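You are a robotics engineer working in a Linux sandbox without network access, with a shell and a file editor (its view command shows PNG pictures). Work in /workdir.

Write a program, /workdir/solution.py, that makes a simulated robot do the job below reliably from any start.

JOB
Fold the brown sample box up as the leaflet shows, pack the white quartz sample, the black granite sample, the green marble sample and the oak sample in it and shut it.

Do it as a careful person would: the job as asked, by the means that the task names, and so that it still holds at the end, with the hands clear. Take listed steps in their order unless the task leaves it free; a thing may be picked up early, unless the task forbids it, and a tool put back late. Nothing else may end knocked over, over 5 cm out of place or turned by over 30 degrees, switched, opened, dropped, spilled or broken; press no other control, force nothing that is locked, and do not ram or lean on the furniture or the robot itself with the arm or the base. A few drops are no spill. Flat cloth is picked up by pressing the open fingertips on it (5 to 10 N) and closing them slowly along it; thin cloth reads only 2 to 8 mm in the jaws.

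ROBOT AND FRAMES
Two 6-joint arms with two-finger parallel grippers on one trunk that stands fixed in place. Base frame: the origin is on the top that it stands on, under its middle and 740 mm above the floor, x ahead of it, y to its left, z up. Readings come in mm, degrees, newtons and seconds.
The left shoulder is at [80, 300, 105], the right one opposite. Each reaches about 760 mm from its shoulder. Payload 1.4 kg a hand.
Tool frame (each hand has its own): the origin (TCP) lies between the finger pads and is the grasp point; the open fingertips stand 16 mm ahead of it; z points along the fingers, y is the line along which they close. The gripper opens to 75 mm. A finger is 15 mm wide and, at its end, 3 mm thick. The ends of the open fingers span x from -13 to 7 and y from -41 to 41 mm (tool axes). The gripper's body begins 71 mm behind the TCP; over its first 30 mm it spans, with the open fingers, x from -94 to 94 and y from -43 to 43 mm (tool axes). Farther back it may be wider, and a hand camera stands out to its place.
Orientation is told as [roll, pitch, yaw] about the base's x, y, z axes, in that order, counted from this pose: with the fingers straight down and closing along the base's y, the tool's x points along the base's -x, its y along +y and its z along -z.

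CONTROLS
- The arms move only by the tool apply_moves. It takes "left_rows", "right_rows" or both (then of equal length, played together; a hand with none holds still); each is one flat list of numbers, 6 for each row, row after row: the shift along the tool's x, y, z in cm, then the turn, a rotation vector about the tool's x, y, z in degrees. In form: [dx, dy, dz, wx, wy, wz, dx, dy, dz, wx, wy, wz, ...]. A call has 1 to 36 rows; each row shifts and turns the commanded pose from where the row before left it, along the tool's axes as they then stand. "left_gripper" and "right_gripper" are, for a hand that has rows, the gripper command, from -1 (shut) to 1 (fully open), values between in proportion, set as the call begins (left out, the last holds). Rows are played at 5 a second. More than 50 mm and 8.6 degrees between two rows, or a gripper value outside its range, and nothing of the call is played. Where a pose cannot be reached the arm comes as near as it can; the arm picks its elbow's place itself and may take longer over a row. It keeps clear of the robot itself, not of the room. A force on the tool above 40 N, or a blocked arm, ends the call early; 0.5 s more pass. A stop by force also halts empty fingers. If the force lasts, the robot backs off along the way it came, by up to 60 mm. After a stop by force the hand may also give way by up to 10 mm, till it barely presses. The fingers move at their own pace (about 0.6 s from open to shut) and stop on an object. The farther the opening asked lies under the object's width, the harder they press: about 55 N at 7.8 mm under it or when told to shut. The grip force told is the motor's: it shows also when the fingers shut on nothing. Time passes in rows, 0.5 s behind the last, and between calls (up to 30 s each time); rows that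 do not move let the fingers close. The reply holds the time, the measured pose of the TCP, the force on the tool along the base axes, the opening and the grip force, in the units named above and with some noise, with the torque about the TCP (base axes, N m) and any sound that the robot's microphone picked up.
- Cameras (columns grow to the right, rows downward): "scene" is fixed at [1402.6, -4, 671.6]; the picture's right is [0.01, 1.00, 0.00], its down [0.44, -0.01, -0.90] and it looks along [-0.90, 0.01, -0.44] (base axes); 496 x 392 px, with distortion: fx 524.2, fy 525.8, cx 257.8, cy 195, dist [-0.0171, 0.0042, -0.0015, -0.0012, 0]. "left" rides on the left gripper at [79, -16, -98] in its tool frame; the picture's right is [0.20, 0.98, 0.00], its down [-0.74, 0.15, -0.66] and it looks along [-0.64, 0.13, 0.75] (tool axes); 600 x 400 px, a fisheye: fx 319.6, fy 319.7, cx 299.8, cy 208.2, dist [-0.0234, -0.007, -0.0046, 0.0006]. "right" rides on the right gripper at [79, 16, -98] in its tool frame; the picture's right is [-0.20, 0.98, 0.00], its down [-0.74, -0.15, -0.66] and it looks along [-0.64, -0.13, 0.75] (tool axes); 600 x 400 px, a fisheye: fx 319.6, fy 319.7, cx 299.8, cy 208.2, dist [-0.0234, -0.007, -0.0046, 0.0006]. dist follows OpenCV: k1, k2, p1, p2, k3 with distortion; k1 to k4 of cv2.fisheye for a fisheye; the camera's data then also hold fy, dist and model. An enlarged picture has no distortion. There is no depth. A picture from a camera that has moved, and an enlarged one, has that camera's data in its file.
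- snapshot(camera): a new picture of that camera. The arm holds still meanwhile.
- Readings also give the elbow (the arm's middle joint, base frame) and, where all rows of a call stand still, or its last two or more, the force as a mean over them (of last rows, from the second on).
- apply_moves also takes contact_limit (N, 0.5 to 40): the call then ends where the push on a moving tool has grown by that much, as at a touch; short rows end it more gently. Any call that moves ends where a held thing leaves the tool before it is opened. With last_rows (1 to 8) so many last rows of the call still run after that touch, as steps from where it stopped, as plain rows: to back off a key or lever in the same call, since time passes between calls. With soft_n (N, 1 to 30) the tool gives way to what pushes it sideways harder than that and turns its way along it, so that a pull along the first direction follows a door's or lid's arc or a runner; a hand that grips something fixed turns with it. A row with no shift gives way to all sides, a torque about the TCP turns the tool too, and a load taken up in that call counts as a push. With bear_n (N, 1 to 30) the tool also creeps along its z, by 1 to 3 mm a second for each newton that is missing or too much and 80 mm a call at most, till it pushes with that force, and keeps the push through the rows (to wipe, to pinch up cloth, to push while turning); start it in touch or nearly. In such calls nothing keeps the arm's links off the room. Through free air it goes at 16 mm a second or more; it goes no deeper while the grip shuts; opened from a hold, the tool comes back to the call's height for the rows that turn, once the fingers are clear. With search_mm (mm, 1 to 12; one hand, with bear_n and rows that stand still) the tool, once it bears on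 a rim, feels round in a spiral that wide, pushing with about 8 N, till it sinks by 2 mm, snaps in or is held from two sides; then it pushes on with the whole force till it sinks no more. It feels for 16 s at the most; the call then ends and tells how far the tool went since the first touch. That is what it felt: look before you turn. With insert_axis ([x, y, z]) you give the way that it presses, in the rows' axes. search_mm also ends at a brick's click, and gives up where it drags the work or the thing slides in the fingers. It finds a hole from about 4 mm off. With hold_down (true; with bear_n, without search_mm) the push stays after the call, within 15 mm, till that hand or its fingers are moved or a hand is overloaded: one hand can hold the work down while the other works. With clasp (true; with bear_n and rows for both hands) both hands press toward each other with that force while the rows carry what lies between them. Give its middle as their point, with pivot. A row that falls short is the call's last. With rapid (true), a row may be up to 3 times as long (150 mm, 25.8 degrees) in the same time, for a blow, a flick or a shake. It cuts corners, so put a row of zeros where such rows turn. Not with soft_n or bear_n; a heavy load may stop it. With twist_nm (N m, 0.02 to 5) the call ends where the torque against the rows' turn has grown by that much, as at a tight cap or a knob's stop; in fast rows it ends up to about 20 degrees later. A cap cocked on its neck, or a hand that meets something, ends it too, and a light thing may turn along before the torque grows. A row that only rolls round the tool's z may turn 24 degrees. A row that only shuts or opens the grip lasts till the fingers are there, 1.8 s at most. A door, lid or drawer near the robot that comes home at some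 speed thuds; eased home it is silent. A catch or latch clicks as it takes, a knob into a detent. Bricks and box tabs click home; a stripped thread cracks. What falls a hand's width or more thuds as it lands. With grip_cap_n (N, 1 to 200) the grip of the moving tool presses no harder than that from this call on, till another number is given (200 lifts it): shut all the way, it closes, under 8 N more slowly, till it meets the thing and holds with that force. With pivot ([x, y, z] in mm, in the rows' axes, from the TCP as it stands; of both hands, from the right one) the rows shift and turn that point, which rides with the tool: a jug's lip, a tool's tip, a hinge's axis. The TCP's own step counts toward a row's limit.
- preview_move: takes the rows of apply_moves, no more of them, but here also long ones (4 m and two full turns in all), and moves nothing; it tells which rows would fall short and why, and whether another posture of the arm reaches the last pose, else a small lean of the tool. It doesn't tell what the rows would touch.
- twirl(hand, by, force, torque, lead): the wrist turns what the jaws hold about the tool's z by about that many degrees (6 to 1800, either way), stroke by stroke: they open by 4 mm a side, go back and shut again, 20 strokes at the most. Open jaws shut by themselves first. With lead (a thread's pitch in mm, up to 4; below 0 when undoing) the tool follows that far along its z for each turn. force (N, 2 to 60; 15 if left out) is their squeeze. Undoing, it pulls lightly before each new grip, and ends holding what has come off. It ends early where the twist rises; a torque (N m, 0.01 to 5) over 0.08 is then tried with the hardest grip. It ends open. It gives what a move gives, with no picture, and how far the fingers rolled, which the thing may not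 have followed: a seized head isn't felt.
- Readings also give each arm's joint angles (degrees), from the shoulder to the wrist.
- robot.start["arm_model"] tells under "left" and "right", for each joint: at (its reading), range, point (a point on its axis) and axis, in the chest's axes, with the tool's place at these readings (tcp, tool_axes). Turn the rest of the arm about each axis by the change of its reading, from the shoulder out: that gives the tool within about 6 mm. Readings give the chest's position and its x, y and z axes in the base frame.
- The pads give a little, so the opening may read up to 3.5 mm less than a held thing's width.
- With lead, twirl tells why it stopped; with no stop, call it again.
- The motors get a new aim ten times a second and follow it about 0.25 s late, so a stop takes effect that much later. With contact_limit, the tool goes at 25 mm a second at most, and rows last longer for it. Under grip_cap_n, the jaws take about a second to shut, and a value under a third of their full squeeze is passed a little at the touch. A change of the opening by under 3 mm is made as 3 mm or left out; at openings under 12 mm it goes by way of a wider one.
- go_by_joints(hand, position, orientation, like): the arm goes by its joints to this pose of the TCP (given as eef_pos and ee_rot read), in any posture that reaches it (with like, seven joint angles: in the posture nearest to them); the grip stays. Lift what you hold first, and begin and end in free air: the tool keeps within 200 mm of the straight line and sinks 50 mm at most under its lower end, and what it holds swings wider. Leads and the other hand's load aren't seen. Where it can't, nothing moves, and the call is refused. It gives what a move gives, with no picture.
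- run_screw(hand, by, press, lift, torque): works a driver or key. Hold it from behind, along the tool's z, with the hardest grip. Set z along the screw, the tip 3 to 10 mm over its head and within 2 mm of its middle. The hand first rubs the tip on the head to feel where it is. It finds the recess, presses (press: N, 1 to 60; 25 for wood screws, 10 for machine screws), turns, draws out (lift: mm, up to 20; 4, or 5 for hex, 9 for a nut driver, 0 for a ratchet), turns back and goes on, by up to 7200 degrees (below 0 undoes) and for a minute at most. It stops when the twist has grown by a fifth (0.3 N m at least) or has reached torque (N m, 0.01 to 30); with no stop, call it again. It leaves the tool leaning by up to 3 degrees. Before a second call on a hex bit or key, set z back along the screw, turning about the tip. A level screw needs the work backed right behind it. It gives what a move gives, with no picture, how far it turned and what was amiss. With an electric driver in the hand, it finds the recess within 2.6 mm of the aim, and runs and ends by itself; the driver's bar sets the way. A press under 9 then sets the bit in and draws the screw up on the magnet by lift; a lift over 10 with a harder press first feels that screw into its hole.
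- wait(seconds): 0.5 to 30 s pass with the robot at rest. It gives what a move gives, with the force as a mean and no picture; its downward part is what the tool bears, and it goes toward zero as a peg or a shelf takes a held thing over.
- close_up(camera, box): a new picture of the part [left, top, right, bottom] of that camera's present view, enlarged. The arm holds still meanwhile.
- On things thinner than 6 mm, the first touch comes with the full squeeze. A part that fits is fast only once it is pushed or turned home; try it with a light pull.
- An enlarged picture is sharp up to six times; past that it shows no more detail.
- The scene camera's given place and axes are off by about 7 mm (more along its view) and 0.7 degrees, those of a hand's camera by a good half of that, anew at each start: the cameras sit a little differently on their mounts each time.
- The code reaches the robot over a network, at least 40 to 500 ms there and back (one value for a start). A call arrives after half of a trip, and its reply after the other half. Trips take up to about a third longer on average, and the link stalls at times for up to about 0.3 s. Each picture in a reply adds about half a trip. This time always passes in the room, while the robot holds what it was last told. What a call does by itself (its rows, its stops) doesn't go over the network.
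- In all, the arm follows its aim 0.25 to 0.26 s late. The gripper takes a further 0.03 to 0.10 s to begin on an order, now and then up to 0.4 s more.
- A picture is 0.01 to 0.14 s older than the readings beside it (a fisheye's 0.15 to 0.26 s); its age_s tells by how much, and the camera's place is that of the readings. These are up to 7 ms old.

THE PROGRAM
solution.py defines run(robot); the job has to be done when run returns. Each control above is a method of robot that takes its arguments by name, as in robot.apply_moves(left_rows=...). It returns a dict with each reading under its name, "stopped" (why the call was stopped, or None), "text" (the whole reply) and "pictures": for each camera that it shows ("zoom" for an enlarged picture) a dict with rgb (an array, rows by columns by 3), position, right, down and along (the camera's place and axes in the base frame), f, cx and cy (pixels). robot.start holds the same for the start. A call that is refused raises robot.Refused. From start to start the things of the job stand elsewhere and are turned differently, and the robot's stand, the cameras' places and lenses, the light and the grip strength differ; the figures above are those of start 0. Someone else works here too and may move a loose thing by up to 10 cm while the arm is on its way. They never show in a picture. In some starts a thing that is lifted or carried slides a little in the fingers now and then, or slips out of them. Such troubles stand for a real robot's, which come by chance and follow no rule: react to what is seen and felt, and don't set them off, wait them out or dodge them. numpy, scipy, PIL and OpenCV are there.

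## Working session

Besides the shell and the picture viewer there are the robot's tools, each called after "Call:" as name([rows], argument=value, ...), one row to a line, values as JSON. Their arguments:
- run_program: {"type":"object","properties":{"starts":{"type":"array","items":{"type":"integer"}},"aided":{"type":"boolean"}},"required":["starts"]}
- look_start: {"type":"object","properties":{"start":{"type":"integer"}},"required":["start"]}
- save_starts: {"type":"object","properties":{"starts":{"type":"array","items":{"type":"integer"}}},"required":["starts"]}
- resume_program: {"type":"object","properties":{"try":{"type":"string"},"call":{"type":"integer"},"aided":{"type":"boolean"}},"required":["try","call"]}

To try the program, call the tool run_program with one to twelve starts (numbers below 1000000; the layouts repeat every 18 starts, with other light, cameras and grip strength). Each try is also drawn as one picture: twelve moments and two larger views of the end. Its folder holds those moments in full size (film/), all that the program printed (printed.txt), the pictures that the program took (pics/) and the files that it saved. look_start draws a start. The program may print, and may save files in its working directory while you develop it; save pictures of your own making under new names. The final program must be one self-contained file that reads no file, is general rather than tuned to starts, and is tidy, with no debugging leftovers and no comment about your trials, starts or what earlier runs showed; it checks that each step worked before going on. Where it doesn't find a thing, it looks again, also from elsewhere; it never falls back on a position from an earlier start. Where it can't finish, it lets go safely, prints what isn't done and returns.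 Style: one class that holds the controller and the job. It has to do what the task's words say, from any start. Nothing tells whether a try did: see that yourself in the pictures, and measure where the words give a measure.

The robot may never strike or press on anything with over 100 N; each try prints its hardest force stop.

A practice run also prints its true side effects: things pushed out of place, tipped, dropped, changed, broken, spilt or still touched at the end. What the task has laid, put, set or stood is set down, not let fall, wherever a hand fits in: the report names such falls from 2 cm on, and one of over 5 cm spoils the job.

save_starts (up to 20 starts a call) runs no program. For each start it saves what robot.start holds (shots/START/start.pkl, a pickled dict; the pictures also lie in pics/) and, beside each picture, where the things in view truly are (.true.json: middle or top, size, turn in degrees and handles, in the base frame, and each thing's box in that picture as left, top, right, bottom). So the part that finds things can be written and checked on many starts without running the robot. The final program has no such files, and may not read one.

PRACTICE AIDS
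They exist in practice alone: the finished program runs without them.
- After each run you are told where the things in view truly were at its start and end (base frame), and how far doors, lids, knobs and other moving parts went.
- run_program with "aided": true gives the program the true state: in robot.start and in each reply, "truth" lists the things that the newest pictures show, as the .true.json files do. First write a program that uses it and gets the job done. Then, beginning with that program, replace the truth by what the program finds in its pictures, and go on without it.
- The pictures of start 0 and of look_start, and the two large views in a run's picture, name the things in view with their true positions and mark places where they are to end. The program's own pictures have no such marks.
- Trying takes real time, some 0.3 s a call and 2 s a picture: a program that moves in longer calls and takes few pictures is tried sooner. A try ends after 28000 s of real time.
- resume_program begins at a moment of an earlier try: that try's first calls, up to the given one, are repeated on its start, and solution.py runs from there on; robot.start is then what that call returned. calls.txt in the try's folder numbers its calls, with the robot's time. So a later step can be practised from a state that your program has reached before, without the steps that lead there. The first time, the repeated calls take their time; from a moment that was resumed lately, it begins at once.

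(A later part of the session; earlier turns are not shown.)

```bash
cd /workdir && for s in 75 77 84 85; do awk '/DO fold the (left|right) side/{p=1} /inspect/{p=0} p' runs/106_start$s/log.txt | grep "S=1[0-9][0-9]" | cut -c1-120; done;  for s in 75 77 84 85; do echo $s; awk '/DO lock/{p=1} /inspect/{p=0} p' runs/106_start$s/log.txt | grep -v "track\|measure" | sed -n '7,34p' | sed 's/ H[-0-9,]* / /; s/| box.*//; s/\[[0-9]* [0-9]*s\] *//' | cut -c1-80 | grep -v '| $' ; done; awk '/DO set the right wing/{p=1} /inspect/{p=0} p' runs/106_start75/log.txt | cut -c1-250
```

```text
[45 109s]    -49,-45,28 e-2,-0,3 F4,0,-5 op0 H-3,0,-13 | LS=136 LFE=-2 LBE=-2 | box -1,2,-0
[80 210s]    47,45,31 e0,-0,5 F-5,-0,-6 op0 H3,-1,-14 | RS=136 RFE=-3 RBE=-3 | box 2,-2,0
[45 113s]    -46,44,29 e1,-1,3 F4,0,-4 op0 H-3,0,-13 | LS=135 | box -0,-2,0
[68 175s]    44,-0,33 e-3,-0,7 F-5,1,-6 op0 H3,0,-12 | RS=137 RFE=-4 RBE=-4 | box -1,-3,0
[46 104s]    47,-45,31 e-0,0,5 F-4,-0,-5 op0 H5,-1,-15 | RS=136 RFE=-3 RBE=-3 | box 3,-1,1
[82 192s]    -46,-49,30 e1,-4,4 F6,1,-7 op0 H-3,-0,-13 | LS=139 LFE=-8 LBE=-8 | box 4,2,1
[45 107s]    46,-1,30 e-1,-1,4 F-4,-0,-5 op0 H3,2,-16 | RS=137 RFE=-3 RBE=-3 | box 4,-1,-1
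[99 251s]    -49,47,29 e-2,2,2 F5,-1,-5 op0 H-2,0,-12 | LS=136 LFE=-2 LBE=-2 | box 4,-4,-0
75
11,-68,68 e-1,-1,0 F0,1,-2 op52 | FW=86 WT=68 IW=4 LFE=99 RFE=99 
12,-64,53 e-0,-3,-1 F0,0,-3 op52 | WT=84 IW=8 LS=88 LFE=103 RS=88 RFE=103 
11,-64,45 e-1,-3,1 F0,-0,-6 op52 | FW=89 WT=93 LS=92 RS=92 
11,-64,43 e-1,-1,8 F-0,-1,-10 op52 | IW=14 LFE=101 
11,-62,40 e-1,1,10 F-0,-1,-13 op46 | WT=88 IW=22 RFE=100 
11,-61,36 e-1,4,10 F-0,-1,-14 op38 | WT=82 IW=36 LFE=99 
11,-67,28 e-1,0,5 F0,-0,-7 op24 | WT=98 IW=48 LFE=91 RFE=91 
12,-71,27 e-0,2,5 F-0,-1,-7 op17 | WT=92 IW=68 LS=89 RS=89 
12,-66,17 e-0,1,3 F-0,-0,-4 op24 | WT=96 IW=60 
11,-68,16 e-1,2,8 F-0,-0,-5 op20 | WT=89 IW=73 
11,-70,17 e-1,3,9 F-0,-1,-6 op15 | WT=74 IW=95 
12,-71,18 e-0,0,-2 F0,-0,1 op17 | WT=80 IW=87 
12,-71,18 e-0,2,-2 F-0,-0,1 op15 | WT=76 IW=94 
12,-71,18 e-0,1,10 F-0,-0,-6 op15 | IW=96 
11,-70,11 e-1,1,3 F0,-0,-2 op17 | IW=92 
12,-72,13 e0,1,-7 F-0,-0,4 op14 | WT=71 IW=102 
11,-70,10 e-1,1,2 F0,-0,-1 op15 | IW=99 
77
-12,-70,66 e0,-3,-2 F0,1,-1 op52 | FW=85 WT=71 LFE=99 RFE=98 
-11,-63,53 e1,-3,-1 F-0,-0,-4 op52 | FW=90 WT=80 IW=7 LS=87 LFE=108 RS=87 RFE=10
-11,-62,44 e1,-1,1 F-0,-0,-6 op52 | WT=89 IW=10 LS=92 RS=91 
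-10,-60,42 e2,4,12 F-1,-0,-12 op46 | IW=13 
-11,-63,42 e1,4,14 F-1,0,-10 op26 | WT=70 IW=45 LFE=105 
-11,-72,37 e1,2,8 F-1,0,-7 op13 | WT=84 IW=81 LS=89 LFE=90 RS=89 RFE=90 
-11,-66,24 e1,1,0 F-0,-0,-2 op24 | WT=86 IW=66 
-11,-69,21 e1,4,-1 F-0,-1,-3 op15 | WT=76 IW=91 
-11,-66,10 e1,2,-0 F-0,-0,-2 op24 | WT=85 IW=76 
-11,-68,10 e1,2,2 F-0,-0,-1 op18 | WT=77 IW=91 
-11,-72,8 e1,1,0 F-0,0,-0 op12 | IW=102 
heard: click, click
-10,-72,16 e2,2,6 F-1,0,-3 op9 | WT=81 
-11,-72,8 e1,-1,0 F-0,0,-0 op16 | IW=98 
3,-70,49 e3,1,-1 F-0,-0,-17 op0 | WT=87 IW=92 
84
-10,-69,69 e2,-2,1 F-0,1,-2 op52 | FW=84 WT=69 IW=4 RFE=97 
-10,-63,53 e2,-2,-1 F-0,-0,-4 op52 | FW=87 WT=85 IW=8 LS=88 LFE=99 RS=88 RFE=102
-9,-62,45 e3,-1,1 F-0,-0,-6 op52 | WT=92 IW=10 LS=91 RS=92 
-9,-60,41 e3,4,11 F-1,-0,-12 op46 | WT=90 IW=17 
-9,-58,40 e3,8,14 F-1,-0,-14 op39 | IW=19 
-9,-65,34 e3,2,7 F-1,0,-7 op23 | FW=89 WT=98 IW=42 LFE=91 RFE=91 
-10,-69,34 e2,4,12 F-1,0,-9 op15 | IW=62 
-11,-65,26 e1,2,5 F-0,0,-4 op24 | IW=53 
-10,-68,24 e2,5,2 F-0,-0,-4 op16 | WT=82 IW=82 LS=89 RS=89 
-11,-65,14 e1,2,3 F-0,-0,-3 op24 | WT=91 IW=68 
-11,-66,14 e1,4,6 F-0,0,-3 op19 | WT=81 IW=84 
-12,-71,10 e0,2,2 F-0,-0,-1 op11 | WT=78 IW=101 
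heard: click, click
1,-71,51 e1,-0,1 F0,-0,-18 op0 | WT=85 IW=94 
85
-13,-67,70 e-1,0,2 F0,1,-3 op52 | FW=87 WT=65 IW=5 LFE=99 RFE=98 
-13,-62,56 e-1,-2,2 F0,0,-6 op52 | WT=79 IW=8 LS=86 LFE=104 RS=86 RFE=102 
-13,-62,45 e-1,-1,1 F0,-0,-6 op52 | WT=92 LS=92 RS=91 
-13,-63,42 e-1,1,8 F0,-1,-11 op52 | IW=13 
-13,-60,40 e-1,3,10 F0,-0,-15 op46 | WT=88 IW=19 
-13,-61,37 e-1,4,11 F0,-0,-17 op39 | FW=89 WT=83 IW=31 LFE=101 RFE=99 
-13,-67,29 e-1,0,4 F0,0,-8 op22 | WT=98 IW=48 LFE=92 RFE=92 
-13,-70,29 e-1,3,7 F0,-0,-10 op16 | WT=89 IW=72 LS=89 
-13,-67,18 e-1,0,2 F0,0,-4 op24 | WT=93 IW=63 LFE=90 RFE=90 
-13,-68,17 e-1,2,9 F0,0,-8 op19 | WT=84 IW=78 RS=89 
-13,-71,18 e-1,3,10 F0,0,-8 op14 | WT=72 IW=99 
-13,-70,18 e-1,1,-2 F0,-1,2 op17 | WT=77 IW=91 
-13,-71,17 e-1,2,-3 F0,-1,3 op14 | WT=71 IW=101 
-13,-73,17 e-1,0,7 F0,0,-6 op10 | WT=69 IW=109 
-12,-70,12 e0,1,4 F0,0,-4 op16 | WT=74 IW=97 
-13,-72,14 e-1,2,-6 F0,-1,5 op14 | WT=70 IW=103 
-12,-71,12 e-0,0,4 F0,0,-4 op15 | WT=73 IW=99 
-13,-74,14 e-1,-1,-6 F0,-0,5 op9 | WT=70 IW=110 
-12,-73,12 e-0,-0,2 F0,0,-2 op9 | WT=78 IW=102 
[398 1025s] DO set the right wing  right (270, 15) room 27 hold -40,112,2 z15,15,-98 up-15,-15
[401 1035s] track at 302,113,165 err 2,1,1 s0.54/136 l0.49/149
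[404 1045s] track at 302,113,165 err 2,1,1 r0.52/148
[405 1047s]    113,205,74 e1,0,-1 F-0,-0,0 op0 H-0,-0,-12 | BW=5 RBE=93 | box 2,2,-1
[406 1048s]    113,204,22 e1,-1,0 F-0,0,-0 op0 H-0,-0,-12 | | box 2,2,-1
[407 1051s]    54,209,22 e3,4,-1 F-5,-1,-1 op0 H2,-0,-13 | RLW=134 | box 4,3,1
[408 1053s]    47,209,7 e2,4,-0 F-2,-0,-6 op0 H0,-0,-12 | RLW=172 | box 4,3,1
[410 1058s]    82,207,70 e-0,2,-5 F1,-0,3 op0 H-0,-0,-12 | RLW=98 | box 4,3,1
[411 1059s] ['right hand out of reach, approached as far as the arm can: row 1 (row 1: the arm would meet the other arm; short by 41.0 mm and 7.0 degrees)']
Trying to set the right wing: a move fell short.
[413 1061s] ['right hand out of reach, approached as far as the arm can: row 1 (row 1: the arm would meet the other arm; short by 12.0 mm and 0.0 degrees)']
[419 1073s] track at 301,112,167 err 2,0,1 s0.60/116 r0.49/312 RLW 71/98
[419 1073s] measure True 2 s0.60/116 r0.51/321 RLW 97 BW 6
```

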